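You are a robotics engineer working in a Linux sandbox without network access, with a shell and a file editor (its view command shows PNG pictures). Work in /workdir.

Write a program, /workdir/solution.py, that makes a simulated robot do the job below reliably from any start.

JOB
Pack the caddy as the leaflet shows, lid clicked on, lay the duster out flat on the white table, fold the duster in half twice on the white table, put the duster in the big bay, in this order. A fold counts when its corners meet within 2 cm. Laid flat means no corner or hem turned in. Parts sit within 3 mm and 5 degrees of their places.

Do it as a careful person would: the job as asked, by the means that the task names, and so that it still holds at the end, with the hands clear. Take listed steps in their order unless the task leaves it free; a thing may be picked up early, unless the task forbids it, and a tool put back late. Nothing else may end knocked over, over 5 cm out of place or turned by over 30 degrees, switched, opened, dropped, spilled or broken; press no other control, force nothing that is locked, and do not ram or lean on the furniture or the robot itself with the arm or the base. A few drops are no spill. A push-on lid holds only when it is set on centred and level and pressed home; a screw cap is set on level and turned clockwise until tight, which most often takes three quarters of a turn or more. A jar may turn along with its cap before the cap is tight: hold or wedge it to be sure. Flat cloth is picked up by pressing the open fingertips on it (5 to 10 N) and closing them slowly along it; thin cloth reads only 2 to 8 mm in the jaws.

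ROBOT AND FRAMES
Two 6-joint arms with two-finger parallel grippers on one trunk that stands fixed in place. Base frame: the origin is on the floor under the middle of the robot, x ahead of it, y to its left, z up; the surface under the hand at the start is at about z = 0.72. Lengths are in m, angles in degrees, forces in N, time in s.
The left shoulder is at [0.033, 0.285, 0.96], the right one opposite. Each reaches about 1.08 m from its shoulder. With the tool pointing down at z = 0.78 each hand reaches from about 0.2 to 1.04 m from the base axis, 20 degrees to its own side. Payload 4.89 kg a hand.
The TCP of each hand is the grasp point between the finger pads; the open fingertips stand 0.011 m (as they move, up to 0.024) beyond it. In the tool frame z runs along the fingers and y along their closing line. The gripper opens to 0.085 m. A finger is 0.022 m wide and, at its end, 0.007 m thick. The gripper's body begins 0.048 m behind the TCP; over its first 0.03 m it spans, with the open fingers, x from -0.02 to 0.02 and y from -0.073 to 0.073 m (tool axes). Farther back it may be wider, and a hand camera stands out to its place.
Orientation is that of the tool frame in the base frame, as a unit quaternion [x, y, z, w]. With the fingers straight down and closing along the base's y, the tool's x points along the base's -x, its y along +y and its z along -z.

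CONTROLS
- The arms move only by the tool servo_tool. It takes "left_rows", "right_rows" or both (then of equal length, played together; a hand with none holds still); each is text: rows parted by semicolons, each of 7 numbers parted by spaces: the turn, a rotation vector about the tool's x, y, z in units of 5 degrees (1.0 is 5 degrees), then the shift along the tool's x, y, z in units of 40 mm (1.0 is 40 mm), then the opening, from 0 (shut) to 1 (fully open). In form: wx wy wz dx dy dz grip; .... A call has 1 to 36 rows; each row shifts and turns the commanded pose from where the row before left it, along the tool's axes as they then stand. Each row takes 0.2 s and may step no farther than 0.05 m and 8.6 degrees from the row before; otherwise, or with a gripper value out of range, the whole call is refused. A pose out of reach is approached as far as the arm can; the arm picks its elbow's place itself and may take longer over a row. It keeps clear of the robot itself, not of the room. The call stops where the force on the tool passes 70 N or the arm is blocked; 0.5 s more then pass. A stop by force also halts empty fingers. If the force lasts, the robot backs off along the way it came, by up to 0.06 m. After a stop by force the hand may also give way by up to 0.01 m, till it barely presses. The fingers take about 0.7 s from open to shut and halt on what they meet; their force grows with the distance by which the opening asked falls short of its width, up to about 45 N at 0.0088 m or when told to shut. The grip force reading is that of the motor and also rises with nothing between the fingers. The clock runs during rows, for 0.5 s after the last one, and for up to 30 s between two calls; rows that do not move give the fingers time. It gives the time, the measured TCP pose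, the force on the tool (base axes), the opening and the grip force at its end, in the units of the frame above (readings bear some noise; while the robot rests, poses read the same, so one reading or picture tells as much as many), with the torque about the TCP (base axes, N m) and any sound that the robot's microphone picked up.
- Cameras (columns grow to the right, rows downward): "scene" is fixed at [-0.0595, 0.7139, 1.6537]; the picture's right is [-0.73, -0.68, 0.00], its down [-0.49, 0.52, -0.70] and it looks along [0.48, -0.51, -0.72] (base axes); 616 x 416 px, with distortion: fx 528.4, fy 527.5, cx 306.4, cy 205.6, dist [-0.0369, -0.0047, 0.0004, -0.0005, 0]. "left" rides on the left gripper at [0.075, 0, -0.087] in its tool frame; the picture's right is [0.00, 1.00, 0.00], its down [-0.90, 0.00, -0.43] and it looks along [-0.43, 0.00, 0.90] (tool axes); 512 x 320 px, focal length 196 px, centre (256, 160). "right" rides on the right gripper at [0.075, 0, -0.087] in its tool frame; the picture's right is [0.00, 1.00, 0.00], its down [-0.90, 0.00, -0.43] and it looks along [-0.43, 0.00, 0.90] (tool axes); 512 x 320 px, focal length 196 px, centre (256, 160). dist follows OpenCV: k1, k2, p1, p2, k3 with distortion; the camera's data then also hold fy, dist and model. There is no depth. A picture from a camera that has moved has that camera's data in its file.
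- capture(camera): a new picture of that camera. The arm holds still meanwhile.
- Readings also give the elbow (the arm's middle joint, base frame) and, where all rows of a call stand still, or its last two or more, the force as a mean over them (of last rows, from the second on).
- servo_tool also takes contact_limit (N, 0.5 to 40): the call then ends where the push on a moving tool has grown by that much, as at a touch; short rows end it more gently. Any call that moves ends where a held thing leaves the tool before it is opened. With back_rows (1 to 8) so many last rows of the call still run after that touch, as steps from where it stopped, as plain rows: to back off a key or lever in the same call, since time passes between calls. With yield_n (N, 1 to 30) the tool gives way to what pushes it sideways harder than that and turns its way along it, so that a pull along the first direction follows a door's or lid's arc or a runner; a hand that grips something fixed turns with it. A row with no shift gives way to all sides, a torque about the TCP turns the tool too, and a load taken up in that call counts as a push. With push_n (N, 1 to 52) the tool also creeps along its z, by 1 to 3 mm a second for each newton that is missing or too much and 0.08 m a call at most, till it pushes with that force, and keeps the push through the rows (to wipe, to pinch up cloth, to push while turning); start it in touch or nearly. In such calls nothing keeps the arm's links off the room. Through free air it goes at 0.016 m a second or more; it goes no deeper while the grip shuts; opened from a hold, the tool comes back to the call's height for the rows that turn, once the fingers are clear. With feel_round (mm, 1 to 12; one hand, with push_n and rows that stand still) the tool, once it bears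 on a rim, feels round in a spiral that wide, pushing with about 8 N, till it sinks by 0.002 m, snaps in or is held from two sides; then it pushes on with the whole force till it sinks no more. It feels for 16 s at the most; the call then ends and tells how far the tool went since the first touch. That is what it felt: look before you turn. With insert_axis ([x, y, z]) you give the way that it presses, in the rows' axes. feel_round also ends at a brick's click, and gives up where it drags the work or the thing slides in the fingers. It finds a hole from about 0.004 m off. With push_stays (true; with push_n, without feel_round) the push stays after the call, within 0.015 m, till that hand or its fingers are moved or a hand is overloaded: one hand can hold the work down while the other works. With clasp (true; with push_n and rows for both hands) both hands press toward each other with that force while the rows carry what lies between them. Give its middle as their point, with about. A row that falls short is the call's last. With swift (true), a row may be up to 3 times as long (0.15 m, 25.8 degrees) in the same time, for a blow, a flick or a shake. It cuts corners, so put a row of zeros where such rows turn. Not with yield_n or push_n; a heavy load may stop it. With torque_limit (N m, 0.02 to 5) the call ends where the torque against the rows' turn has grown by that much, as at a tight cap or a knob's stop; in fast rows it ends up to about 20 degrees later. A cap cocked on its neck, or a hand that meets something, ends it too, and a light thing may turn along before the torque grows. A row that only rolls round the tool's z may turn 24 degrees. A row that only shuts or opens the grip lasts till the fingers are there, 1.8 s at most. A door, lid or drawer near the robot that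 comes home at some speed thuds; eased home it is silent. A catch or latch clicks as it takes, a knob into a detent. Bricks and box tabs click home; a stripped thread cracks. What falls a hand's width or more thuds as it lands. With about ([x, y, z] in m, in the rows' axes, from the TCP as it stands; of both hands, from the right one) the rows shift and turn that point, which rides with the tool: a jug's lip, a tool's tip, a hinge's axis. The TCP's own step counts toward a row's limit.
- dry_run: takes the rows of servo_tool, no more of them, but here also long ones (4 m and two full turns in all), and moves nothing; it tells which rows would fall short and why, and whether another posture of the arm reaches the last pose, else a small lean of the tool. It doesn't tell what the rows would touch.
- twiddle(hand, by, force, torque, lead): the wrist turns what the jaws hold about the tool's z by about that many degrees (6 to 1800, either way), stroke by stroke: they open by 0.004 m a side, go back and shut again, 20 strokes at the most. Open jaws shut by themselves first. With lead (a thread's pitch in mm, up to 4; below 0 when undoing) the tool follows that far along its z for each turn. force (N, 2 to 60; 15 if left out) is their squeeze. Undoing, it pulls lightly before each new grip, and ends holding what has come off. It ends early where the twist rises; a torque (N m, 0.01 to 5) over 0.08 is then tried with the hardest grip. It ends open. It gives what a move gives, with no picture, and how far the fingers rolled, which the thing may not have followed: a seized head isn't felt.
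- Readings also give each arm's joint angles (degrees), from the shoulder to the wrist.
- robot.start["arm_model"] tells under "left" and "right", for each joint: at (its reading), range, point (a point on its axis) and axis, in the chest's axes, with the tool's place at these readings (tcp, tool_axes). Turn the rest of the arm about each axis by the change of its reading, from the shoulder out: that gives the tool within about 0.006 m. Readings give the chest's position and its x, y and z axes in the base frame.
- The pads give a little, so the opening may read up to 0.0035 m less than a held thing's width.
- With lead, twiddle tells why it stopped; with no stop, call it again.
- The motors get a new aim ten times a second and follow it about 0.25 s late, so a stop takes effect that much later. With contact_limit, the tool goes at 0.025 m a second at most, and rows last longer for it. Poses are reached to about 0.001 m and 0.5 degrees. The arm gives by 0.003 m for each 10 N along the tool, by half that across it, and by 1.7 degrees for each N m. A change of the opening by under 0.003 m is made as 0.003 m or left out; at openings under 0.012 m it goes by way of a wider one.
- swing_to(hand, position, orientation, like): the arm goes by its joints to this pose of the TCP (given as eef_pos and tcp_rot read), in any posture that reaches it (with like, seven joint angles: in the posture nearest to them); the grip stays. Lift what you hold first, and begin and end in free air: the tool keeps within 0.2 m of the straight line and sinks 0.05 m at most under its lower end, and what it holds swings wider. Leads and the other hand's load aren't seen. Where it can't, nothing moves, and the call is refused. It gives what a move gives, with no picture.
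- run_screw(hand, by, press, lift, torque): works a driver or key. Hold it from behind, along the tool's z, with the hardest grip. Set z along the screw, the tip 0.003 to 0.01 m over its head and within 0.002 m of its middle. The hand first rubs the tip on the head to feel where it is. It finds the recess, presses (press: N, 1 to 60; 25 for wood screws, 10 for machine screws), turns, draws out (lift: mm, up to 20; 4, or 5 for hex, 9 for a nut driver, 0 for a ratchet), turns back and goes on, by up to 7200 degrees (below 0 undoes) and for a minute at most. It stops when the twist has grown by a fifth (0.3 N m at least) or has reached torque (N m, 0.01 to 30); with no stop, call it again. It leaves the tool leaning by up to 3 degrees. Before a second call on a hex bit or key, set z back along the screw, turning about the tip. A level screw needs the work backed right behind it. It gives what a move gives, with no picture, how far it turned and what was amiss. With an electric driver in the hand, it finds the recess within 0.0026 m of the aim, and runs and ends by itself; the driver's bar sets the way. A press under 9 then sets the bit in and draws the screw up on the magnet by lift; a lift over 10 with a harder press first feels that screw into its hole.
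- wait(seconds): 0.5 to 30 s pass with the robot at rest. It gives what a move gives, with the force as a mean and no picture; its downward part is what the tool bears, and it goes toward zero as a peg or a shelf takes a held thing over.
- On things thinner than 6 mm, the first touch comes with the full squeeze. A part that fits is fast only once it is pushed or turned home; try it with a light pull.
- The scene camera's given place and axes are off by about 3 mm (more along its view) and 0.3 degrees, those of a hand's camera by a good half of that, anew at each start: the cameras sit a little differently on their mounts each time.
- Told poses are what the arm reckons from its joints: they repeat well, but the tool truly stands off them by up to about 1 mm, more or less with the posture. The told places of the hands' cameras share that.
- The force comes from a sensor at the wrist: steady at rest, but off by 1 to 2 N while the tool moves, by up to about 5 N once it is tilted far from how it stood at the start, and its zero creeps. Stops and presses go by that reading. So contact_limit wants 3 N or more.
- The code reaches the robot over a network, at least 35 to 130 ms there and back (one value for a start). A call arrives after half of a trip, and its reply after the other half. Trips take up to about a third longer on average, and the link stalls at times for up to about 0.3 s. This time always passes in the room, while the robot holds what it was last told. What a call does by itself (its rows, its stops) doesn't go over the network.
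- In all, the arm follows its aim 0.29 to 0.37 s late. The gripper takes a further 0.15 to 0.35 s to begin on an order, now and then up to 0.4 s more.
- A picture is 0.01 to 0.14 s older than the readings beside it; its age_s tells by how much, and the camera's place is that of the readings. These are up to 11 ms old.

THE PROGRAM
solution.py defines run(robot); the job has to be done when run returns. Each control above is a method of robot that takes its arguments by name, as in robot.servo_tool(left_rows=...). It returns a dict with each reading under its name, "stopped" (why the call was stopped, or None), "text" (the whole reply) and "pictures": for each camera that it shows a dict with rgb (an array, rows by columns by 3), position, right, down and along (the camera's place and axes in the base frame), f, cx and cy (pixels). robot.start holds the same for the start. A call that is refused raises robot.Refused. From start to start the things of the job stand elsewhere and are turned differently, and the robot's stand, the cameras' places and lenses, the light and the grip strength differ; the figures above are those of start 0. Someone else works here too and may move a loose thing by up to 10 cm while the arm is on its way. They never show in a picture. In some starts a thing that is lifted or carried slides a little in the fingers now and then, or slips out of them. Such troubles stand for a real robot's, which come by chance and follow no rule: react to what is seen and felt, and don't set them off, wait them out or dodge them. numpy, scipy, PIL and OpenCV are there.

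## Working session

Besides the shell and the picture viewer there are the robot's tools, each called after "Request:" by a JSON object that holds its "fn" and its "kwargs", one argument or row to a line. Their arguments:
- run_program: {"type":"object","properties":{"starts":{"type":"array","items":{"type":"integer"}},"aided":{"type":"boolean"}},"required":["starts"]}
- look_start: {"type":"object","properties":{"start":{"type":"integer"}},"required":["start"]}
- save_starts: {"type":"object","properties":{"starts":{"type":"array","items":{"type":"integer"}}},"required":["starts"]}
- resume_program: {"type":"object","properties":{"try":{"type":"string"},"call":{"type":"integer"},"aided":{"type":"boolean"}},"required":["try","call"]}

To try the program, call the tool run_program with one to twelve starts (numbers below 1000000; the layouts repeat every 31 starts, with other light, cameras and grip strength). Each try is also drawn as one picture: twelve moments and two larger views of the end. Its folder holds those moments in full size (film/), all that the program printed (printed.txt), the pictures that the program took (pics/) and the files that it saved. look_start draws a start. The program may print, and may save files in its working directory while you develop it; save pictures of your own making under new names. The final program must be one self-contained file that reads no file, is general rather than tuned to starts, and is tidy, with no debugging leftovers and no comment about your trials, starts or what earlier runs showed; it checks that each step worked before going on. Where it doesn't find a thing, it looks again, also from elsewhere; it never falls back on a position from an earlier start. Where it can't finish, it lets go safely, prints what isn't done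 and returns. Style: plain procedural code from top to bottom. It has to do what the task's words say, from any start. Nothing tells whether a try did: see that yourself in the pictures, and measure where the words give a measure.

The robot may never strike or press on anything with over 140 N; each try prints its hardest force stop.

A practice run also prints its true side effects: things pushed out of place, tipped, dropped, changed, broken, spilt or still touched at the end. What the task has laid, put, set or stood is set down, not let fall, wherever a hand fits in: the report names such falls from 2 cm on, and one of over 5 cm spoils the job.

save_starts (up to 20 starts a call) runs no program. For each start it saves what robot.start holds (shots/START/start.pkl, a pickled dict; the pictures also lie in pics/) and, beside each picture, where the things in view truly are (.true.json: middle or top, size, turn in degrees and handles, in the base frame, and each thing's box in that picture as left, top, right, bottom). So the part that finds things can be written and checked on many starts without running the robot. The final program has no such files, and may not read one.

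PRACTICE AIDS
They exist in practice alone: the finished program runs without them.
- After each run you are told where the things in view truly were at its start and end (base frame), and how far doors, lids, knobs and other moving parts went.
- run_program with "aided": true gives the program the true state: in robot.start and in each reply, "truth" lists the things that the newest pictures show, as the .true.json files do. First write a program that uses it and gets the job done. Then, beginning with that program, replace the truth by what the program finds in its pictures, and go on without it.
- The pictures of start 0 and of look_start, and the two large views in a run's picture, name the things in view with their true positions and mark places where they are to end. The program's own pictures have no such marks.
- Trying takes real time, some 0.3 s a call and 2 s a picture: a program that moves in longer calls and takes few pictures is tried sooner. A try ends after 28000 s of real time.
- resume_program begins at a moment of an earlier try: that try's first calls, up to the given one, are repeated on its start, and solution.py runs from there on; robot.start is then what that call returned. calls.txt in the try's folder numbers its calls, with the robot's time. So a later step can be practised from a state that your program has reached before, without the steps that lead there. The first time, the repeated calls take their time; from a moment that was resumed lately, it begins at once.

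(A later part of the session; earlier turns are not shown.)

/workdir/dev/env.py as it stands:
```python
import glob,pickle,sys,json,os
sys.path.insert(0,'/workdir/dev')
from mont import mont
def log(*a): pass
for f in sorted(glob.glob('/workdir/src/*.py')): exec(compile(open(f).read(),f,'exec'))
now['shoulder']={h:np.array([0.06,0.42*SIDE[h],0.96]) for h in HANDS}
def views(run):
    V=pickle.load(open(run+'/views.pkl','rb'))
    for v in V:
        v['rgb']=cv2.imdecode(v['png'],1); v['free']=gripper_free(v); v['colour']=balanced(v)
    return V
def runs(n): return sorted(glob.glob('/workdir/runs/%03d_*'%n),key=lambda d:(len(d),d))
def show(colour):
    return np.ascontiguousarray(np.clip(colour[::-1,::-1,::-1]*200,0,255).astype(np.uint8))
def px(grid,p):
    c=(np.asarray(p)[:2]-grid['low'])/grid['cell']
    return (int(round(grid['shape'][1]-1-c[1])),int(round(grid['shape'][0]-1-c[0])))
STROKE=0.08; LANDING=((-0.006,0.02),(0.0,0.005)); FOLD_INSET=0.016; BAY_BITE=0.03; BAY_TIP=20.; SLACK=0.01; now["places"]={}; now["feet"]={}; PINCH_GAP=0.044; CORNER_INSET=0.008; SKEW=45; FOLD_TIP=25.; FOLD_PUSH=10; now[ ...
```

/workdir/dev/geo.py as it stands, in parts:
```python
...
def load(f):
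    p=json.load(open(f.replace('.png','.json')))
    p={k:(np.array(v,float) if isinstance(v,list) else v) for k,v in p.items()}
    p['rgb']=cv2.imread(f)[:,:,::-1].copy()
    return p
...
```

```bash
cd /workdir && echo 163; dev/tl 018 163 22 230; echo; echo 165; dev/tl 018 165 22 200
```

```text
163
#140 289.4 pinch<take_grips   R2[0.6469 -0.0530 0.7533|62.9 8.3 1.7] F[0.4, 0.1, 0.2] w0.0444
#141 292.1 pinch<take_grips<carry_out<lay_out_flat {'push_n': 8}  R10[0.6681 -0.0622 0.7452|63.0 7.7 2.1] F[-1.3, 0.7, 5.9] w0.0000
#142 293.2 pinch<take_grips<carry_out   R2[0.6679 -0.0621 0.7488|63.0 7.7 2.1] F[-0.6, 0.5, -0.4] w0.0000
PINCH right 0.044 8 0.0
#143 294.5 take_grips<carry_out   R3[0.6677 -0.0623 0.7640|62.9 7.9 2.0] F[0.1, 0.9, -0.6] w0.0524
#144 295.4 pinch<take_grips   R1[0.6545 -0.0566 0.7530|62.9 7.9 2.0] F[-0.1, 1.0, 0.7] w0.0524
#145 298.1 pinch<take_grips<carry_out<lay_out_flat {'push_n': 8}  R10[0.6777 -0.0673 0.7456|62.4 8.0 2.1] F[-1.9, 1.0, 6.7] w0.0000
#146 299.2 pinch<take_grips<carry_out   R2[0.6775 -0.0674 0.7498|62.4 8.0 2.1] F[0.1, 0.1, -0.4] w0.0000
PINCH right 0.052 8 0.0
#147 300.6 take_grips<carry_out   R3[0.6773 -0.0676 0.7646|62.4 8.1 2.2] F[0.1, 0.2, 0.1] w0.0603
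#148 301.7 pinch<take_grips   R2[0.6604 -0.0585 0.7527|63.0 8.3 1.8] F[0.2, 0.6, 0.1] w0.0608
#149 304.4 pinch<take_grips<carry_out<lay_out_flat {'push_n': 8}  R10[0.6881 -0.0734 0.7453|62.6 7.9 2.0] F[-0.9, 0.7, 3.5] w0.0015
#150 306.1 pinch<take_grips<carry_out   R2[0.6876 -0.0729 0.7504|62.6 7.9 2.0] F[-0.4, -0.1, 0.3] w0.0000
PINCH right 0.06 8 0.0
TROUBLE the pinch did not take
#151 307.8 drop_everything<lay_out_flat   L7[0.7447 -0.0362 0.7471|-162.1 -6.3 -1.2] F[26.9, 4.0, -3.8] w0.0036
#152 309.5 set_jaws<drop_everything<lay_out_flat   L2[0.7441 -0.0363 0.7470|-162.1 -6.8 -1.1] F[27.7, 4.3, -3.4] w0.0504 R2[0.6814 -0.0724 0.7516|64.1 11.8 3.2] F[-26.7, -4.5, 3.9] w0.0500
#153 310.4 drop_everything<lay_out_flat   L4[0.7435 -0.0355 0.7606|-162.0 -6.7 -0.9] F[29.2, 4.1, -13.9] w0.0504 R4[0.6827 -0.0717 0.7648|64.7 12.9 3.7] F[-29.5, -4.1, 13.6] w0.0500
#154 312.0 overhead<look_at_duster   L26[0.7422 -0.0359 0.7857|-162.1 -6.0 -1.3] F[26.2, 6.0, -7.8] w0.0853 R26[0.6832 -0.0729 0.7677|64.2 12.7 3.8] F[-26.4, -5.9, 8.5] w0.0853 right hand out of reach, approached as far as the arm
#155 317.1 overhead<look_at_duster   L23[0.4386 0.4294 1.0679|-3.7 2.8 0.7] F[0.1, -0.4, -0.7] w0.0853 R23[0.8026 -0.1109 1.0925|0.6 -7.3 1.7] F[0.2, 0.0, -0.8] w0.0853 right hand out of reach, approached as far as the arm can: ro
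<run_path>.Trouble: the arm did not get where it was sent


165
#23 43.0 carry<aim<put_in   L6[0.4259 0.3253 0.8001|11.1 -0.4 0.2] F[-0.2, -0.4, -0.1] w0.0503
#24 capture 8 left aim<put_in<pack
HELD tin [0.0004, 0.0003] 0.0 1.0
CADDY [-0.0015, 0.0048, 0.2023] 0.3039
#25 45.5 aim<put_in<pack   L5[0.4266 0.3253 0.9004|11.1 -0.4 0.2] F[-0.5, 0.3, -1.8] w0.0503
#26 capture 9 left aim<put_in<pack
#27 47.0 carry<aim<put_in   L1[0.4266 0.3253 0.9003|11.1 -0.4 0.2] F[-0.5, 0.1, -1.7] w0.0503
#28 49.0 carry<aim<put_in   L6[0.4256 0.3250 0.8003|11.1 -0.4 0.2] F[0.0, 0.0, -0.3] w0.0503
#29 capture 10 left aim<put_in<pack
HELD tin [-0.0004, 0.0002] -0.0 1.0
CADDY [-0.0017, 0.0049, 0.1797] 0.3083
#30 51.5 aim<put_in<pack   L5[0.4257 0.3248 0.8999|10.7 -0.2 0.2] F[-0.2, -0.2, -1.2] w0.0503
#31 capture 11 left aim<put_in<pack
#32 53.0 carry<aim<put_in   L1[0.4257 0.3248 0.8998|10.7 -0.2 0.2] F[-0.4, -0.1, -1.0] w0.0503
#33 55.1 carry<aim<put_in   L6[0.4262 0.3250 0.8000|11.3 -0.3 0.2] F[0.0, -0.5, -0.7] w0.0503
#34 capture 12 left aim<put_in<pack
HELD tin [-0.0, -0.0004] 0.0001 1.0
CADDY [-0.0017, 0.0048, 0.2718] 0.3
#35 57.6 aim<put_in<pack   L5[0.4266 0.3244 0.9010|11.3 -0.4 -0.2] F[0.0, -0.1, -1.6] w0.0503
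#36 capture 13 left aim<put_in<pack
<run_path>.Trouble: the caddy does not show clearly
```

```bash
cd /workdir && echo 159; grep -n -E 'held thing|stopped|LIE|DEPTH|SITS|HELD|CADDY' runs/018_start159/log.txt | cut -c1-260 | head -30; echo; grep -n -E '70 N|passed' runs/018_start*/log.txt runs/017_start*/log.txt | cut -c1-330 | head
```

```text
159
29:HELD tin [0.0129, -0.0005] -0.0102 1.0
30:CADDY [0.0004, 0.0005, 0.0564] 0.9944
31:#22 38.6 lower_in<put_in<pack {'contact_limit': 5}  L1[0.5876 0.4294 0.7873|0.2 0.2 0.0] F[-0.4, -0.3, -1.2] w0.0484 stopped in row 1 (left hand): the force on the tool changed by as much as was asked; the commanded pose now lies on the row's line, as far a
32:DEPTH tin [0.0074, -0.0006, 0.014]
34:DEPTH tin [0.007, -0.0007, 0.0029]
39:CADDY [0.0031, -0.0007, -0.2605] 1.0
40:SITS tin [0.0106, 0.0023, 26.4454] 0.5167
49:LIE tin [0.6153, 0.4336, 0.7524] [-0.6801, -0.084, 0.7283] -0.0025 [0.616, 0.432, 0.755] 45
56:LIE tin [0.6172, 0.4347, 0.7514] [-0.8095, 0.0083, 0.587] 0.1045 [0.616, 0.432, 0.755] 45
63:LIE tin [0.6153, 0.4321, 0.7547] [-0.707, -0.0239, 0.7068] 0.0331 [0.616, 0.432, 0.755] 45
70:LIE tin [0.6166, 0.4331, 0.7504] [-0.7543, 0.0623, 0.6536] 0.1826 [0.616, 0.432, 0.755] 45

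runs/018_start155/log.txt:363:   K [[646, -36, 721], [620, -344, 721], [334, -311, 720], [349, -39, 721]] stops so far: 1, the hardest at 70 N stopped in row 10 (right hand): the force on the tool passed its limit at 70 N (the readings are from after the stop); the commanded pose is now the measured one
runs/018_start155/log.txt:365:   K [[645, -36, 721], [610, -347, 721], [335, -312, 721], [349, -39, 721]] stops so far: 1, the hardest at 70 N
runs/018_start155/log.txt:368:   K [[726, -32, 776], [752, -353, 775], [712, -325, 1039], [694, -72, 1040]] stops so far: 1, the hardest at 70 N
runs/018_start155/log.txt:370:   K [[703, -33, 779], [726, -353, 775], [711, -325, 1040], [693, -72, 1041]] stops so far: 1, the hardest at 70 N
runs/018_start155/log.txt:372:   K [[642, -37, 721], [622, -368, 721], [354, -326, 727], [341, -71, 725]] stops so far: 1, the hardest at 70 N
runs/018_start155/log.txt:374:   K [[636, -38, 721], [611, -371, 721], [343, -330, 722], [330, -68, 721]] stops so far: 1, the hardest at 70 N
runs/018_start155/log.txt:376:   K [[635, -38, 721], [611, -371, 721], [343, -330, 722], [317, -49, 721]] stops so far: 1, the hardest at 70 N
runs/018_start155/log.txt:378:   K [[635, -39, 721], [609, -372, 721], [324, -349, 721], [317, -49, 721]] stops so far: 1, the hardest at 70 N
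runs/018_start155/log.txt:380:   K [[635, -39, 721], [609, -372, 721], [324, -349, 721], [317, -49, 721]] stops so far: 1, the hardest at 70 N
runs/018_start155/log.txt:381:#230 467.2 overhead<look_at_duster   L23[0.4492 0.4511 1.0789|0.0 -0.2 -0.2] F[0.5, 0.2, 0.4] w0.0853 R23[0.5299 -0.1971 1.1107|-0.2 -10.1 0.1] F[0.2, -0.2, -1.2] w0.0853 stops so far: 1, the hardest at 70 N
```

```bash
cd /workdir && grep -n -E '^LAY|^SHEET' runs/018_start163/log.txt | cut -c1-260; grep -E '^#13[3-9]' runs/018_start163/log.txt | cut -c1-260; echo; sed -n 356,363p runs/018_start155/log.txt | cut -c1-260; echo; sed -n 20,40p runs/018_start159/log.txt | cut -c1-300; echo; sed -n 1,30p runs/018_start165/log.txt | cut -c1-200
```

```text
136:SHEET None 0.1975 [0.2585, 0.14, 0.1904, 0.1186] [0.0141, 0.0122, 0.0115, 0.0704] [0.0098, 0.0054, 0.0517, 0.0551]
138:LAY 25 [1.1085, 0.2113, 45.0] cost 4.2938 way [-1.0, 0.0] spin -15.4947 [0.6066, -0.0176, 0.7505, -74.2597, 2.4778, -8.938] [0.6508, -0.1768, 0.7533, 150.7403, -2.4778, 8.938]
174:SHEET lay 0.268 [0.3053, 0.1472, 0.2787, 0.114] [0.019, 0.0168, 0.0597, 0.0558] [0.0032, 0.0448, 0.0324, 0.041]
176:LAY 26 [1.1907, 0.1886, 45.0] cost 4.8556 way [1.0, 0.0] spin -36.8128 [0.504, 0.0546, 0.7542, -6.8584, 6.8688, -9.1774] [0.5952, -0.0674, 0.7509, 128.1416, -6.8688, 9.1774]
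212:SHEET lay 0.4686 [0.2281, 0.2115, 0.2377, 0.2566] [0.0045, 0.0415, 0.0256, 0.0047] [0.0174, 0.0306, 0.0033, 0.0014]
214:LAY 27 [0.9684, 0.2484, 45.0] cost 3.6756 way [-1.0, 0.0] spin 76.1279 [0.8309, -0.0224, 0.7499, -162.2504, -3.3088, -0.4689] [0.6668, -0.0628, 0.753, 62.7496, 8.0708, 1.9931]
#133 277.2 overhead<look_at_duster   L19[0.4506 0.4508 1.0798|-0.2 -0.2 -0.1] F[0.2, -0.7, -0.6] w0.0853 R19[0.7123 -0.0668 1.1142|0.0 -6.8 1.9] F[-0.7, 0.2, -0.3] w0.0853
#134 capture 27 right overhead<look_at_duster<lay_out_flat [[0.861, -0.203, 0.724], [0.671, -0.189, 0.721], [0.616, -0.035, 0.721], [0.837, 0.034, 0.721]] 0.48 0.758
#135 dry every row is in reach
#136 283.3 take_grips<carry_out   L24[0.8331 -0.0216 0.8026|-162.3 -3.4 -0.5] F[0.2, -0.3, 0.0] w0.0444 R24[0.6664 -0.0623 0.8024|62.3 8.0 2.1] F[0.2, -0.3, 1.3] w0.0444
#137 284.4 pinch<take_grips   L2[0.8243 -0.0017 0.7499|-162.2 -3.4 -0.6] F[0.2, -0.2, 0.6] w0.0444
#138 287.1 pinch<take_grips<carry_out<lay_out_flat {'push_n': 8}  L10[0.8316 -0.0226 0.7458|-162.0 -2.9 -0.5] F[-1.6, 1.8, 8.8] w0.0036
#139 288.3 pinch<take_grips<carry_out   L2[0.8307 -0.0228 0.7471|-162.0 -2.9 -0.5] F[0.3, -0.6, 0.1] w0.0036

   K [[646, -36, 721], [626, -338, 721], [298, -331, 721], [349, -39, 721]]
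PINCH right 0.044 8 0.0
#219 437.7 take_grips<carry_out   R3[0.3417 -0.3046 0.7662|130.4 -6.3 7.6] F[0.5, 0.2, -0.9] w0.0525
   K [[646, -36, 721], [626, -338, 721], [298, -331, 721], [349, -39, 721]]
#220 438.6 pinch<take_grips   R1[0.3302 -0.3148 0.7509|130.4 -6.3 7.7] F[0.3, 0.0, -0.4] w0.0525
   K [[646, -36, 721], [626, -338, 721], [298, -331, 721], [349, -39, 721]]
#221 441.2 pinch<take_grips<carry_out<lay_out_flat {'push_n': 8}  R10[0.3455 -0.3017 0.7462|130.6 -6.7 7.2] F[-2.8, 3.3, 31.0] w0.0053
   K [[646, -36, 721], [620, -344, 721], [334, -311, 720], [349, -39, 721]] stops so far: 1, the hardest at 70 N stopped in row 10 (right hand): the force on the tool passed its limit at 70 N (the readings are from after the stop); the commanded pose is now th

#13 25.1 travel<look_closely   L15[0.7471 0.1774 0.7964|19.9 0.0 -0.1] F[-0.2, -0.3, 0.2] w0.0853
#14 capture 6 left look_closely<take<put_in [[0.697, -0.107, 0.721], [0.642, -0.182, 0.724], [0.736, -0.105, 0.721], [0.676, 0.031, 0.721]] 0.15 0.803
#15 27.0 grip_at<take   L2[0.7477 0.1749 0.7824|20.0 0.0 -0.2] F[0.2, -0.3, 0.3] w0.0763
#16 28.9 grip_at<take<put_in {'contact_limit': 5}  L2[0.7470 0.1751 0.7571|19.9 0.3 0.3] F[0.0, -0.3, 0.1] w0.0763
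#17 31.0 set_jaws<grip_at<take<put_in   L3[0.7477 0.1761 0.7571|19.9 0.4 0.2] F[-0.1, -0.8, 0.3] w0.0499
#18 31.8 grip_at<take<put_in   L1[0.7477 0.1761 0.7571|19.9 0.4 0.2] F[0.2, -0.7, 0.4] w0.0499
#19 32.9 carry<aim<put_in   L1[0.7472 0.1757 0.7688|20.0 0.3 0.3] F[-0.1, 0.0, -1.0] w0.0499
#20 36.8 carry<aim<put_in   L13[0.5925 0.4288 0.7987|0.2 0.2 0.0] F[0.0, -0.9, -1.2] w0.0487
#21 capture 7 left aim<put_in<pack [[0.697, -0.107, 0.721], [0.642, -0.182, 0.724], [0.736, -0.105, 0.721], [0.676, 0.031, 0.721]] 0.15 0.803
HELD tin [0.0129, -0.0005] -0.0102 1.0
CADDY [0.0004, 0.0005, 0.0564] 0.9944
#22 38.6 lower_in<put_in<pack {'contact_limit': 5}  L1[0.5876 0.4294 0.7873|0.2 0.2 0.0] F[-0.4, -0.3, -1.2] w0.0484 stopped in row 1 (left hand): the force on the tool changed by as much as was asked; the commanded pose now lies on the row's line, as far along as the tool got
DEPTH tin [0.0074, -0.0006, 0.014]
#23 56.5 lower_in<put_in<pack<pack_caddy {'push_n': 12, 'feel_round': 2, 'insert_axis': [0.0039999680002560005, 7.999936000512719e-06, 0.9999920000639996]}  L2[0.5872 0.4293 0.7762|2.2 0.5 0.0] F[-2.1, -1.3, 7.1] w0.0484 the left tool went since the first touch: [0.0001, -0.0001, -0.0047]
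DEPTH tin [0.007, -0.0007, 0.0029]
#24 58.0 set_jaws<release<put_in<pack   L1[0.5872 0.4293 0.7763|2.2 0.6 0.0] F[0.0, 0.0, 0.1] w0.0611
#25 59.1 release<put_in<pack   L2[0.5870 0.4294 0.8145|2.2 0.6 0.0] F[0.0, -0.4, -0.4] w0.0611
#26 60.5 set_jaws<release<put_in<pack   L1[0.5870 0.4293 0.8147|2.2 0.6 0.0] F[0.1, -0.5, -0.3] w0.0853
#27 capture 8 left sits_right<put_in<pack [[0.697, -0.107, 0.721], [0.642, -0.182, 0.724], [0.736, -0.105, 0.721], [0.676, 0.031, 0.721]] 0.15 0.803
CADDY [0.0031, -0.0007, -0.2605] 1.0
SITS tin [0.0106, 0.0023, 26.4454] 0.5167

PARAMS push 4 low 0 gap2 0.056
#1 3.4 look_over<find_caddy   L13[0.4986 0.1204 1.0714|0.1 -9.9 -0.2] F[0.2, 0.0, 0.5] w0.0851 R13[0.4495 -0.5694 1.0802|0.0 0.1 0.1] F[-0.6, 0.3, -0.2] w0.0851
#2 capture 0 left look_over<find_caddy<pack_caddy [[0.621, -0.214, 0.724], [0.573, -0.305, 0.721], [0.566, -0.164, 0.794], [0.607, -0.137, 0.721]] 0.18 0.796
#3 6.0 look_over<find_caddy   L8[0.7388 0.0792 1.0707|0.1 -10.1 -0.1] F[0.4, 0.1, 0.2] w0.0851 R8[0.4503 -0.5702 1.0803|0.0 0.1 0.1] F[0.0, 0.2, -0.1] w0.0851
#4 capture 1 left look_over<find_caddy<pack_caddy [[0.621, -0.214, 0.724], [0.573, -0.305, 0.721], [0.566, -0.164, 0.794], [0.607, -0.137, 0.721]] 0.18 0.796
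FIND caddy [0.556, 0.258, 0.0] [0.5551, 0.2582, -0.0586] 0.9667
FIND holder [0.7151, 0.0882, 0.0] [0.7157, 0.0889, 1.0195] 0.9787
FIND cork [0.7891, -0.0318, 60.0] [0.7936, -0.0356, 58.1854] 0.9149
FIND tin [0.5331, 0.0622, 0.0] [0.5342, 0.0628, -19.7548] 1.0
FIND lid [0.4131, 0.0202, 0.0] [0.4121, 0.0184, -26.3671] 1.0
#5 13.0 travel<learn_camera   L19[0.4552 0.2508 0.8210|-80.3 -0.0 0.3] F[-0.5, -0.4, 0.4] w0.0851
#6 capture 2 left learn_camera<pack_caddy [[0.621, -0.214, 0.724], [0.573, -0.305, 0.721], [0.566, -0.164, 0.794], [0.607, -0.137, 0.721]] 0.18 0.796
#7 16.4 travel<learn_camera   L12[0.4556 0.2485 0.8199|0.0 -0.1 0.0] F[0.3, 0.3, 0.2] w0.0851
#8 capture 3 left learn_camera<pack_caddy [[0.621, -0.214, 0.724], [0.573, -0.305, 0.721], [0.566, -0.164, 0.794], [0.607, -0.137, 0.721]] 0.18 0.796
#9 20.4 travel<learn_camera   L15[0.4557 0.2485 0.8199|100.1 -0.2 -0.0] F[-0.3, -0.2, 0.2] w0.0851
#10 capture 4 left learn_camera<pack_caddy [[0.621, -0.214, 0.724], [0.573, -0.305, 0.721], [0.566, -0.164, 0.794], [0.607, -0.137, 0.721]] 0.18 0.796
MOUNT [-0.0135, 0.0019, -0.001, -0.1575, 4.6574, -10.0951] 0.9853 [0.553, 0.278, 11.028]
#11 24.8 travel<look_closely   L15[0.5340 0.0631 0.7957|19.9 0.3 0.1] F[0.3, 0.1, 0.4] w0.0851
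#12 capture 5 left look_closely<take<put_in [[0.621, -0.214, 0.724], [0.573, -0.305, 0.721], [0.566, -0.164, 0.794], [0.607, -0.137, 0.721]] 0.18 0.796
#13 27.0 grip_at<take   L2[0.5365 0.0626 0.7827|20.0 0.0 -0.2] F[0.0, -0.1, 0.8] w0.0762
#14 29.0 grip_at<take<put_in {'contact_limit': 5}  L2[0.5366 0.0626 0.7570|20.0 -0.4 0.2] F[0.1, -0.2, 0.4] w0.0762
#15 31.2 set_jaws<grip_at<take<put_in   L3[0.5365 0.0626 0.7572|20.0 -0.4 0.1] F[-0.5, 0.0, 1.0] w0.0503
#16 32.2 grip_at<take<put_in   L1[0.5365 0.0626 0.7572|20.0 -0.4 0.1] F[0.0, -0.2, 1.0] w0.0503
#17 33.4 carry<aim<put_in   L1[0.5361 0.0626 0.7685|20.0 -0.4 0.2] F[-0.3, -0.2, -1.2] w0.0503
#18 36.8 carry<aim<put_in   L13[0.4268 0.3246 0.7988|11.3 -0.1 -0.2] F[0.0, -0.2, -1.1] w0.0503
#19 capture 6 left aim<put_in<pack [[0.621, -0.214, 0.724], [0.573, -0.305, 0.721], [0.566, -0.164, 0.794], [0.607, -0.137, 0.721]] 0.18 0.796
HELD tin [0.0003, -0.0006] -0.001 1.0
CADDY [-0.0017, 0.0045, 0.3015] 0.3079
#20 39.4 aim<put_in<pack   L5[0.4266 0.3251 0.8992|10.7 -0.4 0.2] F[-0.1, -0.2, -1.8] w0.0503
#21 capture 7 left aim<put_in<pack [[0.621, -0.214, 0.724], [0.573, -0.305, 0.721], [0.566, -0.164, 0.794], [0.607, -0.137, 0.721]] 0.18 0.796
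```

```bash
cd /workdir && dev/sm 018; cat dev/fk | head -30; python3 - <<'P'
import json,glob
for f in glob.glob('shots/0/pics/*scene*.true.json'):
    d=json.load(open(f)); 
    for t in (d if isinstance(d,list) else d.get('things',d)):
        if t['name']=='duster': print(t)
P
```

```text
155 push 4 low 0 gap2 0.04 | N:19 l:33 l:54 l:88 l:93(s26 c8 h6) r0.0 l:92(s24 c22 h2) l:93(s21 c15 h3) i:99(s2 c6 h1)  || flat 1.0 l2.0 r2.0  || fold1 [1, 7] l3.2 r2.5  || fold2 17 l2.7  || bay 12
156 push 4 low 0 gap2 0.056 | N:16 d:34 l:46 r0.7 l:47 l:74 l:77 l:77 l:83 l1.0 l:95(s17 c20 h2) i:98(s5 c29 h2) l:94(s33 c35 h3)
157 push 8 low 1 gap2 0.056 | N:20 l:32 l:45 l:91(s43 c12 h3) l:95(s9 c20 h2) i:97(s5 c3 h2)  || flat 0.97 l2.0 r2.0  || fold1 [10, 13] l3.1 r2.8  || fold2 35 l3.1  || bay 37
158 push 8 low 0 gap2 0.04 | N:15 l:32 l:37 l0.0 l:92(s30 c15 h15) l:93(s32 c20 h2) l:93(s23 c16 h10) i:96(s11 c16 h2) r1.2 r1.2 l:94(s20 c21 h2) i:97(s7 c15 h1)  || flat 0.98 l2.0 r2.0  || fold1 [6, 26] l2.0 r2.0  || fold2 175 l2.0  || bay 178
159 push 8 low 1 gap2 0.056 |
160 push 8 low 0 gap2 0.056 | N:17 l:39 l0.0 l0.0 l:39 l0.8 l:52 l:97(s8 c21 h2) i:98(s3 c20 h2) l:96(s10 c27 h1) i:97(s5 c24 h2) l0.0 l:95(s12 c25 h8) i:96(s16 c26 h7) l:96(s8 c21 h2)
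161 push 8 low 1 gap2 0.056 | N:18 d:37 l:28 l:57 r0.0 l:59 l:55 l:56 l:95(s15 c30 h12) i:98(s5 c13 h2)  || flat 0.97 l2.0 r2.0  || fold1 [10, 19] l7.5 l3.2 r2.9  || fold2 44 l4.4  || bay 60
162 push 8 low 0 gap2 0.056 | N:18 l:46 l:84 l:98(s4 c33 h4) i:99(s4 c30 h2) l:97(s11 c30 h1) i:100(s5 c30 h1) l:101(s5 c25 h2) i:100(s7 c23 h3) l:98(s11 c54 h22) l:98(s7 c28 h2)
163 push 4 low 0 gap2 0.056 | N:19 l:26 l:46 r0.0 r0.0 r0.0 !pinch did not
164 push 4 low 1 gap2 0.056 | N:21 d:39 l:43 r0.0 l:42 l:44 l:66 l:96(s11 c16 h2) i:96(s11 c5 h4)  || flat 0.97 l1.9 r2.4  || fold1 [5, 18] l2.9 r2.4  || fold2 55 l11.2  || bay 46
165 push 4 low 0 gap2 0.056 |
166 push 4 low 0 gap2 0.04 | N:18 d:35 l:65 l:97(s6 c21 h6) i:96(s8 c23 h7) r0.0 l:89 l:95(s5 c32 h12) i:97(s5 c22 h10) l:90(s44 c18 h12) l:95(s4 c34 h17) l:92(s42 c25 h13)
#!/usr/bin/env python3
# fk run start tag : corners through a fold, in the frame of the lay (across the fold line, along it, z)
import sys,re,numpy as np
r,tag=sys.argv[1],sys.argv[2]
for s in sys.argv[3:]:
    L=open('/workdir/runs/%s_start%s/log.txt'%(r,s)).read().split('\n')
    i=[k for k,l in enumerate(L) if l.startswith('MEET '+tag)][-1]
    j=max(k for k in range(i) if L[k].startswith('LAY'))
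    P={}
    print(s,L[i][:60])
    for k in range(j,i):
        l=L[k]
        if not l.startswith('#') or not L[k+1].startswith('   K'): continue
        for h,v,w in re.findall(r' ([LR])\d+\[([^|]*)\|[^\]]*\] F\[[^\]]*\] w(\S+)',l): P[h]=np.array([float(x) for x in v.split()])*1000; P[h+'w']=float(w)*1000
        name=l.split()[2].split('<')[0]
        if 'L' not in P or 'R' not in P: continue
        K=np.array(eval(re.search(r'\[\[.*?\]\]',L[k+1]).group()),float)
        m=(P['L']+P['R'])/2; a=(P['L']-P['R'])[:2]; a/=np.linalg.norm(a); b=np.array([a[1],-a[0]])
        out=' '.join('(%4d %4d %3d)'%((q[:2]-m[:2])@b,(q[:2]-m[:2])@a,q[2]-720) for q in K)
        if out!=globals().get('last'): print('  %-10s w%4.1f %4.1f z%3d'%(name[:10],P['Lw'],P['Rw'],m[2]-744),out)
        last=out
{'name': 'duster', 'centre': [0.465, -0.225, 0.744], 'corners': [[0.454, -0.365, 0.721], [0.499, -0.342, 0.726], [0.408, -0.071, 0.735], [0.385, -0.092, 0.722]], 'top_z': 0.779, 'own_corners': [[0.506, -0.272, 0.721], [0.454, -0.365, 0.721], [0.537, -0.259, 0.735], [0.399, -0.083, 0.721]], 'lies_open': 0.21, 'box': [378, 143, 413, 210]}
```

```bash
cd /workdir && dev/fk 018 fold1 155 157 158 161 164 | cut -c1-220; cat dev/vz.py dev/ch.py
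```

```text
155 MEET fold1 [1, 7, 328, 328, 334, 334] 0.52 0.73
  take_grips w50.0 50.0 z 52 ( 165  158   1) ( 162 -165   1) (-170 -167   1) (-160  165   6)
  pinch      w50.0 50.0 z 29 ( 163  159   1) ( 162 -164   1) (-170 -167   1) (-161  164   6)
  pinch      w 2.0 50.0 z 27 ( 143  169   1) ( 162 -159   1) (-172 -159   1) (-139  171   6)
  pinch      w 2.0 50.0 z 28 ( 144  169   1) ( 162 -159   1) (-171 -159   1) (-139  171   5)
  pinch      w 2.0  2.0 z  2 ( 145  161   1) ( 144 -165   1) (-150 -170   1) (-143  163   6)
  pinch      w 2.0  2.0 z  4 ( 145  162   1) ( 145 -164   1) (-149 -170   1) (-143  162   6)
  carry_out  w 2.0  2.0 z174 (   7  161  28) (   0 -162  25) (  -3 -170  23) (   0  160  30)
  carry_out  w 2.0  2.0 z174 (   6  161  27) (   4 -163  26) (   2 -171  24) (   4  159  29)
  carry_out  w 2.0  2.0 z 17 ( 154  162   1) ( 157 -163   2) ( 158 -170   1) ( 153  162   1)
  carry_out  w 2.0  2.0 z 10 ( 155  165   1) ( 159 -162   2) ( 161 -169   1) ( 154  165   1)
  set_jaws   w20.0 20.0 z 10 ( 155  165   1) ( 159 -162   2) ( 162 -169   1) ( 154  165   1)
157 MEET fold1 [10, 13, 325, 334, 337, 346] 0.52 0.729
  take_grips w50.1 50.4 z 53 (-163 -175   1) ( 163 -166   3) ( 169  166   1) (-164  152   9)
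  pinch      w50.1 50.4 z 28 (-163 -176   1) ( 163 -165   3) ( 167  168   1) (-166  151   9)
  pinch      w 2.0 50.4 z 27 (-165 -169   1) ( 167 -159   3) ( 148  175   1) (-140  163   9)
  pinch      w 2.0 50.4 z 27 (-165 -169   1) ( 167 -160   3) ( 150  174   1) (-140  163   9)
  pinch      w 2.0 50.4 z  2 (-165 -168   1) ( 167 -160   3) ( 150  174   1) (-140  163   9)
  pinch      w 2.0  2.0 z  1 (-143 -177   1) ( 146 -166   3) ( 152  167   1) (-146  156   8)
  pinch      w 2.0  2.0 z  3 (-144 -177   1) ( 148 -166   3) ( 152  167   1) (-146  156   8)
  carry_out  w 2.0  2.0 z175 (   0 -173  24) (   0 -162  25) ( -20  164  29) ( -20  152  31)
  carry_out  w 2.0  2.0 z175 (   3 -173  24) (   2 -163  25) ( -19  164  29) ( -18  152  31)
  carry_out  w 2.0  2.0 z 16 ( 156 -176   3) ( 157 -165   7) ( 159  168   1) ( 154  159   1)
  carry_out  w 2.0  2.0 z  7 ( 158 -177   3) ( 158 -165   7) ( 161  168   1) ( 157  159   1)
  set_jaws   w19.9 19.9 z  7 ( 158 -177   3) ( 159 -165   7) ( 162  168   1) ( 157  159   1)
  slip_off   w19.9 19.9 z 78 ( 183 -177   3) ( 184 -165   7) ( 187  168   1) ( 182  158   1)
158 MEET fold1 [6, 26, 309, 312, 330, 333] 0.51 0.732
  take_grips w50.4 50.0 z 52 ( 164  155   3) ( 144 -150   1) (-159 -169   6) (-165  160   1)
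  pinch      w50.4 50.0 z 29 ( 163  157   3) ( 144 -149   1) (-158 -168   6) (-166  161   1)
  pinch      w 2.0 50.0 z 27 ( 144  166   4) ( 146 -144   1) (-162 -161   6) (-144  171   1)
  pinch      w 2.0 50.0 z 28 ( 145  165   4) ( 146 -144   1) (-162 -161   6) (-144  170   1)
  pinch      w 2.0 50.4 z  3 ( 145  164   4) ( 146 -145   1) (-163 -161   6) (-144  170   1)
  pinch      w 2.0  2.0 z  2 ( 146  157   4) ( 126 -150   1) (-144 -172   5) (-151  162   2)
  pinch      w 2.0  2.0 z  2 ( 146  157   4) ( 126 -150   1) (-144 -171   5) (-151  162   2)
  carry_out  w 2.0  2.0 z174 (  14  157  28) (   2 -154  41) (  -5 -170  27) (   1  159  23)
  carry_out  w 2.0  2.0 z175 (  14  157  28) (   4 -153  42) (  -2 -170  28) (  -1  158  23)
  carry_out  w 2.0  2.0 z 17 ( 155  159   5) ( 141 -149   2) ( 154 -169   1) ( 157  162   1)
  carry_out  w 2.0  2.0 z  8 ( 157  159   6) ( 143 -149   2) ( 157 -170   1) ( 160  162   1)
  set_jaws   w20.0 20.0 z  8 ( 158  159   5) ( 142 -149   2) ( 157 -170   1) ( 161  162   1)
  slip_off   w20.0 20.0 z 78 ( 183  158   5) ( 167 -150   2) ( 181 -171   1) ( 186  161   1)
161 MEET fold1 [10, 19, 319, 329, 337, 347] 0.51 0.735
  take_grips w50.1 50.4 z 54 (-159  174   3) ( 149  141   1) ( 166 -173   1) (-161 -159  13)
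  pinch      w49.7 50.4 z 28 (-158  173   3) ( 150  140   1) ( 166 -174   1) (-161 -159  13)
  pinch      w 5.6 50.4 z 27 (-140  181   3) ( 128  149   1) ( 167 -169   1) (-164 -152  14)
  pinch      w 2.0 50.4 z 27 (-140  181   3) ( 127  148   1) ( 167 -169   1) (-164 -152  14)
  pinch      w 2.0 50.4 z  2 (-140  181   3) ( 127  149   1) ( 168 -168   1) (-163 -152  14)
  pinch      w 2.0  2.0 z  1 (-145  173   2) ( 127  149   1) ( 147 -177   1) (-142 -161  14)
  pinch      w 2.0  2.0 z  2 (-145  173   2) ( 127  149   1) ( 149 -176   1) (-142 -161  13)
  carry_out  w 2.0  2.0 z175 ( -13  166  27) (  -2  148  40) (  21 -177  30) (  -6 -164  29)
  carry_out  w 2.0  2.0 z175 ( -16  166  29) (  -5  149  41) (  21 -176  28) (  -3 -163  28)
  carry_out  w 2.0  2.0 z 16 ( 153  172   1) ( 148  153   2) ( 158 -174   2) ( 156 -164   1)
  carry_out  w 2.0  2.0 z  8 ( 155  172   1) ( 151  154   2) ( 159 -175   2) ( 158 -164   1)
  set_jaws   w20.0 20.0 z  8 ( 155  172   1) ( 151  154   2) ( 160 -174   2) ( 158 -164   1)
  slip_off   w20.0 20.0 z 78 ( 181  172   1) ( 177  153   2) ( 185 -174   2) ( 184 -164   1)
164 MEET fold1 [5, 18, 315, 318, 331, 334] 0.51 0.738
  take_grips w49.9 49.9 z 55 (-165  161  11) ( 163  163   1) ( 162 -167   1) (-167 -149  14)
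  pinch      w49.9 49.9 z 29 (-161  163  11) ( 167  161   1) ( 162 -169   1) (-167 -147  14)
  pinch      w 6.0 49.9 z 28 (-142  175  10) ( 149  169   1) ( 163 -164   1) (-167 -144  14)
  pinch      w 1.9 49.9 z 29 (-144  174  10) ( 149  168   1) ( 164 -164   1) (-167 -144  15)
  pinch      w 1.9 49.9 z  3 (-144  172  10) ( 149  166   1) ( 164 -166   1) (-168 -145  15)
  pinch      w 1.9  2.4 z  2 (-149  165  10) ( 149  162   1) ( 146 -172   1) (-146 -154  14)
  pinch      w 1.9  2.4 z  2 (-149  164  10) ( 149  162   1) ( 147 -172   1) (-146 -154  13)
  carry_out  w 1.9  2.4 z175 ( -13  162  27) (   8  161  25) (   0 -171  27) ( -21 -149  26)
  carry_out  w 1.9  2.4 z174 (  -8  161  25) (   9  160  24) (   1 -172  26) ( -15 -150  25)
  carry_out  w 1.9  2.4 z 17 ( 155  166   1) ( 158  164   2) ( 156 -167   1) ( 146 -148   1)
  carry_out  w 1.9  2.4 z  8 ( 159  165   1) ( 161  163   3) ( 156 -168   1) ( 148 -152   5)
  set_jaws   w19.9 20.4 z  8 ( 159  166   1) ( 161  162   3) ( 157 -168   1) ( 149 -151   5)
  slip_off   w19.9 20.4 z 78 ( 184  165   1) ( 186  162   3) ( 181 -168   1) ( 173 -152   5)
from env import *
# zoomed cloth views: vz.py run start.view ...
ims=[]; C={}
for a in sys.argv[2:]:
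    s,i=a.split('.'); d='/workdir/runs/%03d_start%s'%(int(sys.argv[1]),s)
    if d not in C: C[d]=views(d)
    v=C[d][int(i)]; t=v['truth']['duster']; c=np.array(t['centre'][:2]); h=0.2 if t['lies_open']>0.4 else 0.13
    g=make_grid(c-h,c+h,h/210)
    col=from_above(v,g,CLOTH_Z)[0]; im=show(np.clip((col-0.35)*1.6+0.35,0,9))
    for k in t['own_corners']: cv2.circle(im,px(g,k),3,(0,0,255) if k[2]<0.7235 else (255,0,255),1)
    cv2.putText(im,'%s %.2f z%.3f'%(a,t['lies_open'],t['top_z']),(2,16),0,0.55,(0,0,0),1); ims.append(im)
mont(ims,'/workdir/view/a.png',3,1)
from env import *
# ch.py run... : per corner history: role, then (tip's shortfall / outline gap / height) in near-flat views
import re
for n in sys.argv[1:]:
  for d in runs(int(n)):
    if not os.path.exists(d+'/views.pkl'): continue
    V=views(d); H=[[] for _ in range(4)]
    for i,v in enumerate(V):
        if 'look_at_duster' not in v['who'] or 'duster' not in v['truth'] or 'fold_in_half' in v['who']: continue
        if i+1<len(V) and 'look_at_duster' in V[i+1]['who'] and V[i+1]['call']-v['call']<=3 and 'lay' not in v: continue
        t=v['truth']['duster']; K=np.array(t['own_corners'])
        s=fit_sheet(duster_outline([v],np.array(t['centre'][:2]))) if t['lies_open']>0.86 else None
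        for k in range(4):
            txt='.'
            if s:
                j=np.argmin(np.linalg.norm(s['corners']-K[k,:2],axis=1)); sh=(s['corners'][j]-K[k,:2])@unit(s['corners'][j]-s['middle'])*1000
                txt='ok' if sh<8 and s['corner gaps'][j]<0.008 and K[k,2]<0.728 else '%d/%d/%d'%(sh,s['corner gaps'][j]*1000,K[k,2]*1000-721)
            role='_'
            if 'lay' in v:
                role='t'
                for h,g in v['lay']['grips'].items():
                    if length(g['at']+g['out']*0.04-K[k,:2])<0.04: role=h[0].upper()
            H[k].append(txt+' '+role)
    if any(x[0]!='.' for x in H[0]):
        for k in range(4):
            if any(len(x)>4 and int(x.split('/')[0])>20 for x in H[k]): print(d.split('/')[-1].replace('_start',':'),k,' '.join(H[k]).replace('. ',''))
```

```bash
cd /workdir && dev/fk 018 fold2 155 157 161 164 | cut -c1-220; grep -h -E '^SHEET2' runs/018_start157/log.txt runs/018_start164/log.txt | cut -c1-330
```

```text
155 MEET fold2 [3, 5, 6, 13, 14, 17] 0.27 0.737
  take_grips w39.5 40.0 z 57 (-164   76   1) ( 163   78   2) ( 169   80   1) (-164   75   1)
  pinch      w39.5 40.0 z 32 (-167   72   1) ( 160   80   2) ( 166   83   1) (-167   71   1)
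  pinch      w 3.2 40.0 z 30 (-145   90   1) ( 139   95   2) ( 146   98   1) (-145   89   1)
  pinch      w 3.2 40.0 z 31 (-143   91   1) ( 139   94   2) ( 146   97   1) (-143   91   1)
  pinch      w 3.2 40.0 z  5 (-143   93   1) ( 140   92   2) ( 147   95   1) (-143   93   1)
  pinch      w 3.2  2.5 z  3 (-144   82   1) ( 141   82   2) ( 148   84   1) (-145   82   1)
  pinch      w 3.2  2.5 z  5 (-144   82   1) ( 141   82   2) ( 148   84   1) (-145   81   1)
  carry_out  w 3.2  2.5 z182 (  -7   72  33) (   8   77  32) (   7   78  26) (  -7   73  29)
  carry_out  w 3.2  2.5 z181 (  -9   73  33) (   9   79  33) (   8   79  26) (  -9   75  29)
  carry_out  w 3.2  2.5 z 18 ( 140   81   1) ( 157   78   2) ( 160   80   1) ( 155   76   1)
  carry_out  w 3.2  2.5 z 10 ( 146   79   1) ( 159   77   3) ( 163   80   1) ( 159   75   1)
  set_jaws   w20.5 19.5 z  9 ( 146   79   1) ( 159   76   3) ( 163   79   1) ( 159   74   1)
  slip_off   w20.5 19.5 z 36 ( 166   77   1) ( 179   74   3) ( 183   77   1) ( 179   72   1)
157 MEET fold2 [14, 17, 19, 20, 21, 35] 0.27 0.743
  take_grips w56.3 56.0 z 55 ( 172   79   3) ( 160   79   7) (-173   74   1) (-163   69   1)
  pinch      w56.3 56.0 z 29 ( 173   78   3) ( 161   78   7) (-172   76   1) (-162   71   1)
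  pinch      w 3.1 56.0 z 28 ( 146  102   3) ( 130  103   6) (-140  102   1) (-139   91   1)
  pinch      w 3.1 56.0 z 29 ( 147  103   3) ( 130  104   6) (-139  104   1) (-138   93   1)
  pinch      w 3.1 56.0 z  4 ( 147  103   3) ( 130  104   6) (-139  105   1) (-138   94   1)
  pinch      w 3.1  3.6 z  3 ( 149   82   3) ( 132   85   7) (-140   84   1) (-139   74   1)
  pinch      w 3.1  2.8 z  4 ( 149   82   3) ( 132   86   6) (-140   84   1) (-140   74   1)
  carry_out  w 3.1  2.8 z174 (  11   79  23) (  12   91  42) (  -3   73  25) (   0   64  21)
  carry_out  w 3.1  2.8 z173 (  10   78  21) (  11   90  41) (  -2   71  24) (  -1   63  20)
  carry_out  w 3.1  2.8 z 18 ( 157   84   2) ( 141   92   5) ( 143   76   1) ( 154   62   2)
  carry_out  w 3.1  3.1 z 10 ( 162   81   4) ( 143   90   5) ( 151   74   1) ( 162   60   4)
  set_jaws   w19.9 19.9 z  9 ( 162   82   3) ( 144   91   5) ( 151   74   1) ( 162   61   4)
  slip_off   w19.9 19.9 z 80 ( 187   81   4) ( 169   91   5) ( 176   73   1) ( 187   60   4)
161 MEET fold2 [15, 17, 32, 43, 43, 44] 0.27 0.747
  take_grips w56.4 56.4 z 56 (-174   70   1) (-156   66   2) ( 172   84   2) ( 162   82   1)
  pinch      w56.4 56.4 z 29 (-173   71   1) (-154   67   2) ( 173   81   2) ( 163   80   1)
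  pinch      w 8.5 56.4 z 29 (-148   90   1) (-127   83   2) ( 142  105   3) ( 138   99   1)
  pinch      w 7.5 56.4 z 29 (-147   91   1) (-126   83   2) ( 139  106   3) ( 139   98   1)
  smooth     w56.4 56.4 z 26 (-166   79   1) (-146   74   2) ( 162   95   3) ( 160   89   1)
  take_grips w64.4 56.4 z 32 (-165   80   1) (-146   75   2) ( 162   95   3) ( 160   88   1)
  pinch      w64.4 56.4 z 29 (-165   79   1) (-146   73   2) ( 163   93   3) ( 161   87   1)
  pinch      w 4.0 56.4 z 29 (-138   99   1) (-118   90   2) ( 126  117   3) ( 128  109   1)
  pinch      w 3.2 56.4 z 29 (-137  100   1) (-118   91   2) ( 121  119   3) ( 124  112   1)
  pinch      w 3.2 56.4 z  4 (-137  102   1) (-118   93   2) ( 121  119   3) ( 124  112   1)
  pinch      w 3.2  3.2 z  3 (-144   73   1) (-123   67   2) ( 131   94   3) ( 131   90   1)
  pinch      w 3.2  2.9 z  3 (-144   72   1) (-123   67   2) ( 131   94   3) ( 131   90   1)
  carry_out  w 3.2  2.9 z173 (   4   57  22) (  -2   54  48) (  14   86  38) (  -5   74  31)
  carry_out  w 3.2  2.9 z173 (   9   58  22) (   1   54  48) (  18   86  38) (   0   74  30)
  carry_out  w 3.2  2.9 z 19 ( 152   64   2) ( 105   59   2) ( 140   93   2) ( 149   79   1)
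  carry_out  w 3.6  3.2 z 10 ( 158   65   2) ( 116   58   2) ( 144   94   2) ( 153   80   1)
  set_jaws   w19.6 20.4 z 10 ( 158   66   2) ( 116   59   2) ( 143   94   2) ( 153   80   1)
  slip_off   w19.6 20.4 z 79 ( 183   66   2) ( 141   59   2) ( 168   94   2) ( 178   80   1)
164 MEET fold2 [1, 27, 28, 38, 55, 55] 0.27 0.75
  take_grips w56.4 55.9 z 55 (-172   72   1) (-168   74   3) ( 162   77   1) ( 146   68   5)
  pinch      w56.4 55.9 z 30 (-172   72   1) (-168   74   3) ( 162   77   1) ( 145   69   5)
  pinch      w 7.9 55.9 z 29 (-145   97   1) (-141   99   3) ( 134  101   1) ( 125   88   1)
  pinch      w 2.9 55.9 z 30 (-143   99   1) (-138  100   2) ( 126  108   1) ( 117   96   1)
  pinch      w 2.9 55.9 z  4 (-143   98   1) (-138   99   2) ( 126  107   1) ( 116   94   1)
  pinch      w 2.9  2.9 z  3 (-154   66   1) (-149   67   3) ( 130   84   1) ( 121   84   1)
  pinch      w 2.9  2.4 z  4 (-155   64   1) (-148   65   3) ( 130   86   1) ( 121   85   1)
  carry_out  w 2.9  2.4 z173 (  -6   40  14) ( -25   67  34) (   6   87  37) (  -9   89  42)
  carry_out  w 2.9  2.4 z173 (  -8   40  13) ( -27   67  34) (   5   87  37) (  -8   90  42)
  carry_out  w 2.9  2.4 z 19 ( 158   46   1) ( 128   70   1) ( 143   96   2) ( 141   96   1)
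  carry_out  w 2.9  2.4 z 10 ( 167   46   1) ( 138   69   1) ( 143   96   2) ( 143   95   1)
  set_jaws   w19.9 20.4 z 10 ( 168   46   1) ( 138   69   1) ( 144   96   2) ( 144   95   1)
  slip_off   w19.6 20.4 z 79 ( 193   47   1) ( 163   70   1) ( 169   97   2) ( 169   96   1)
SHEET2 0.9708 [0.3248, 0.3277, 0.3243, 0.3241] [0.0027, 0.003, 0.0004, 0.0035] [0.002, 0.0008, 0.0019, 0.0027] [0.0023, -0.0049] [[0.3943, -0.3032], [0.719, -0.3051], [0.7274, 0.0224], [0.4031, 0.0208]]
SHEET2 0.4972 [0.3234, 0.1636, 0.3385, 0.1644] [0.0024, 0.0002, 0.007, 0.0035] [0.0015, 0.0012, 0.0023, 0.0004] [0.0024, -0.0047] [[0.4051, -0.0834], [0.6361, -0.3098], [0.7584, -0.2012], [0.5174, 0.0366]]
SHEET2 0.2601 [0.1619, 0.1674, 0.183, 0.1693] [0.0078, 0.0076, 0.0213, 0.0109] [0.0014, 0.0012, 0.0021, 0.0025] [0.0022, -0.0045] [[0.49, -0.0496], [0.4944, -0.2114], [0.6614, -0.2229], [0.659, -0.0399]]
SHEET2 0.9658 [0.3185, 0.3218, 0.3319, 0.3264] [0.0035, 0.0044, 0.0054, 0.0033] [0.0043, 0.0018, 0.0024, 0.0012] [-0.006, 0.0002] [[0.4193, 0.0049], [0.4306, -0.3134], [0.7523, -0.3194], [0.7456, 0.0124]]
SHEET2 0.4896 [0.3241, 0.1643, 0.3352, 0.1602] [0.0008, 0.001, 0.0151, 0.0035] [0.003, 0.0029, 0.0006, 0.0008] [-0.0055, 0.0006] [[0.4121, -0.0961], [0.6416, -0.3249], [0.7632, -0.2143], [0.523, 0.0195]]
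SHEET2 0.2575 [0.1592, 0.1631, 0.1972, 0.1676] [0.0024, 0.0102, 0.0296, 0.0121] [0.0037, 0.006, 0.0077, 0.0012] [-0.0061, 0.0006] [[0.4921, -0.0696], [0.5048, -0.2283], [0.6669, -0.2461], [0.6585, -0.0491]]
```

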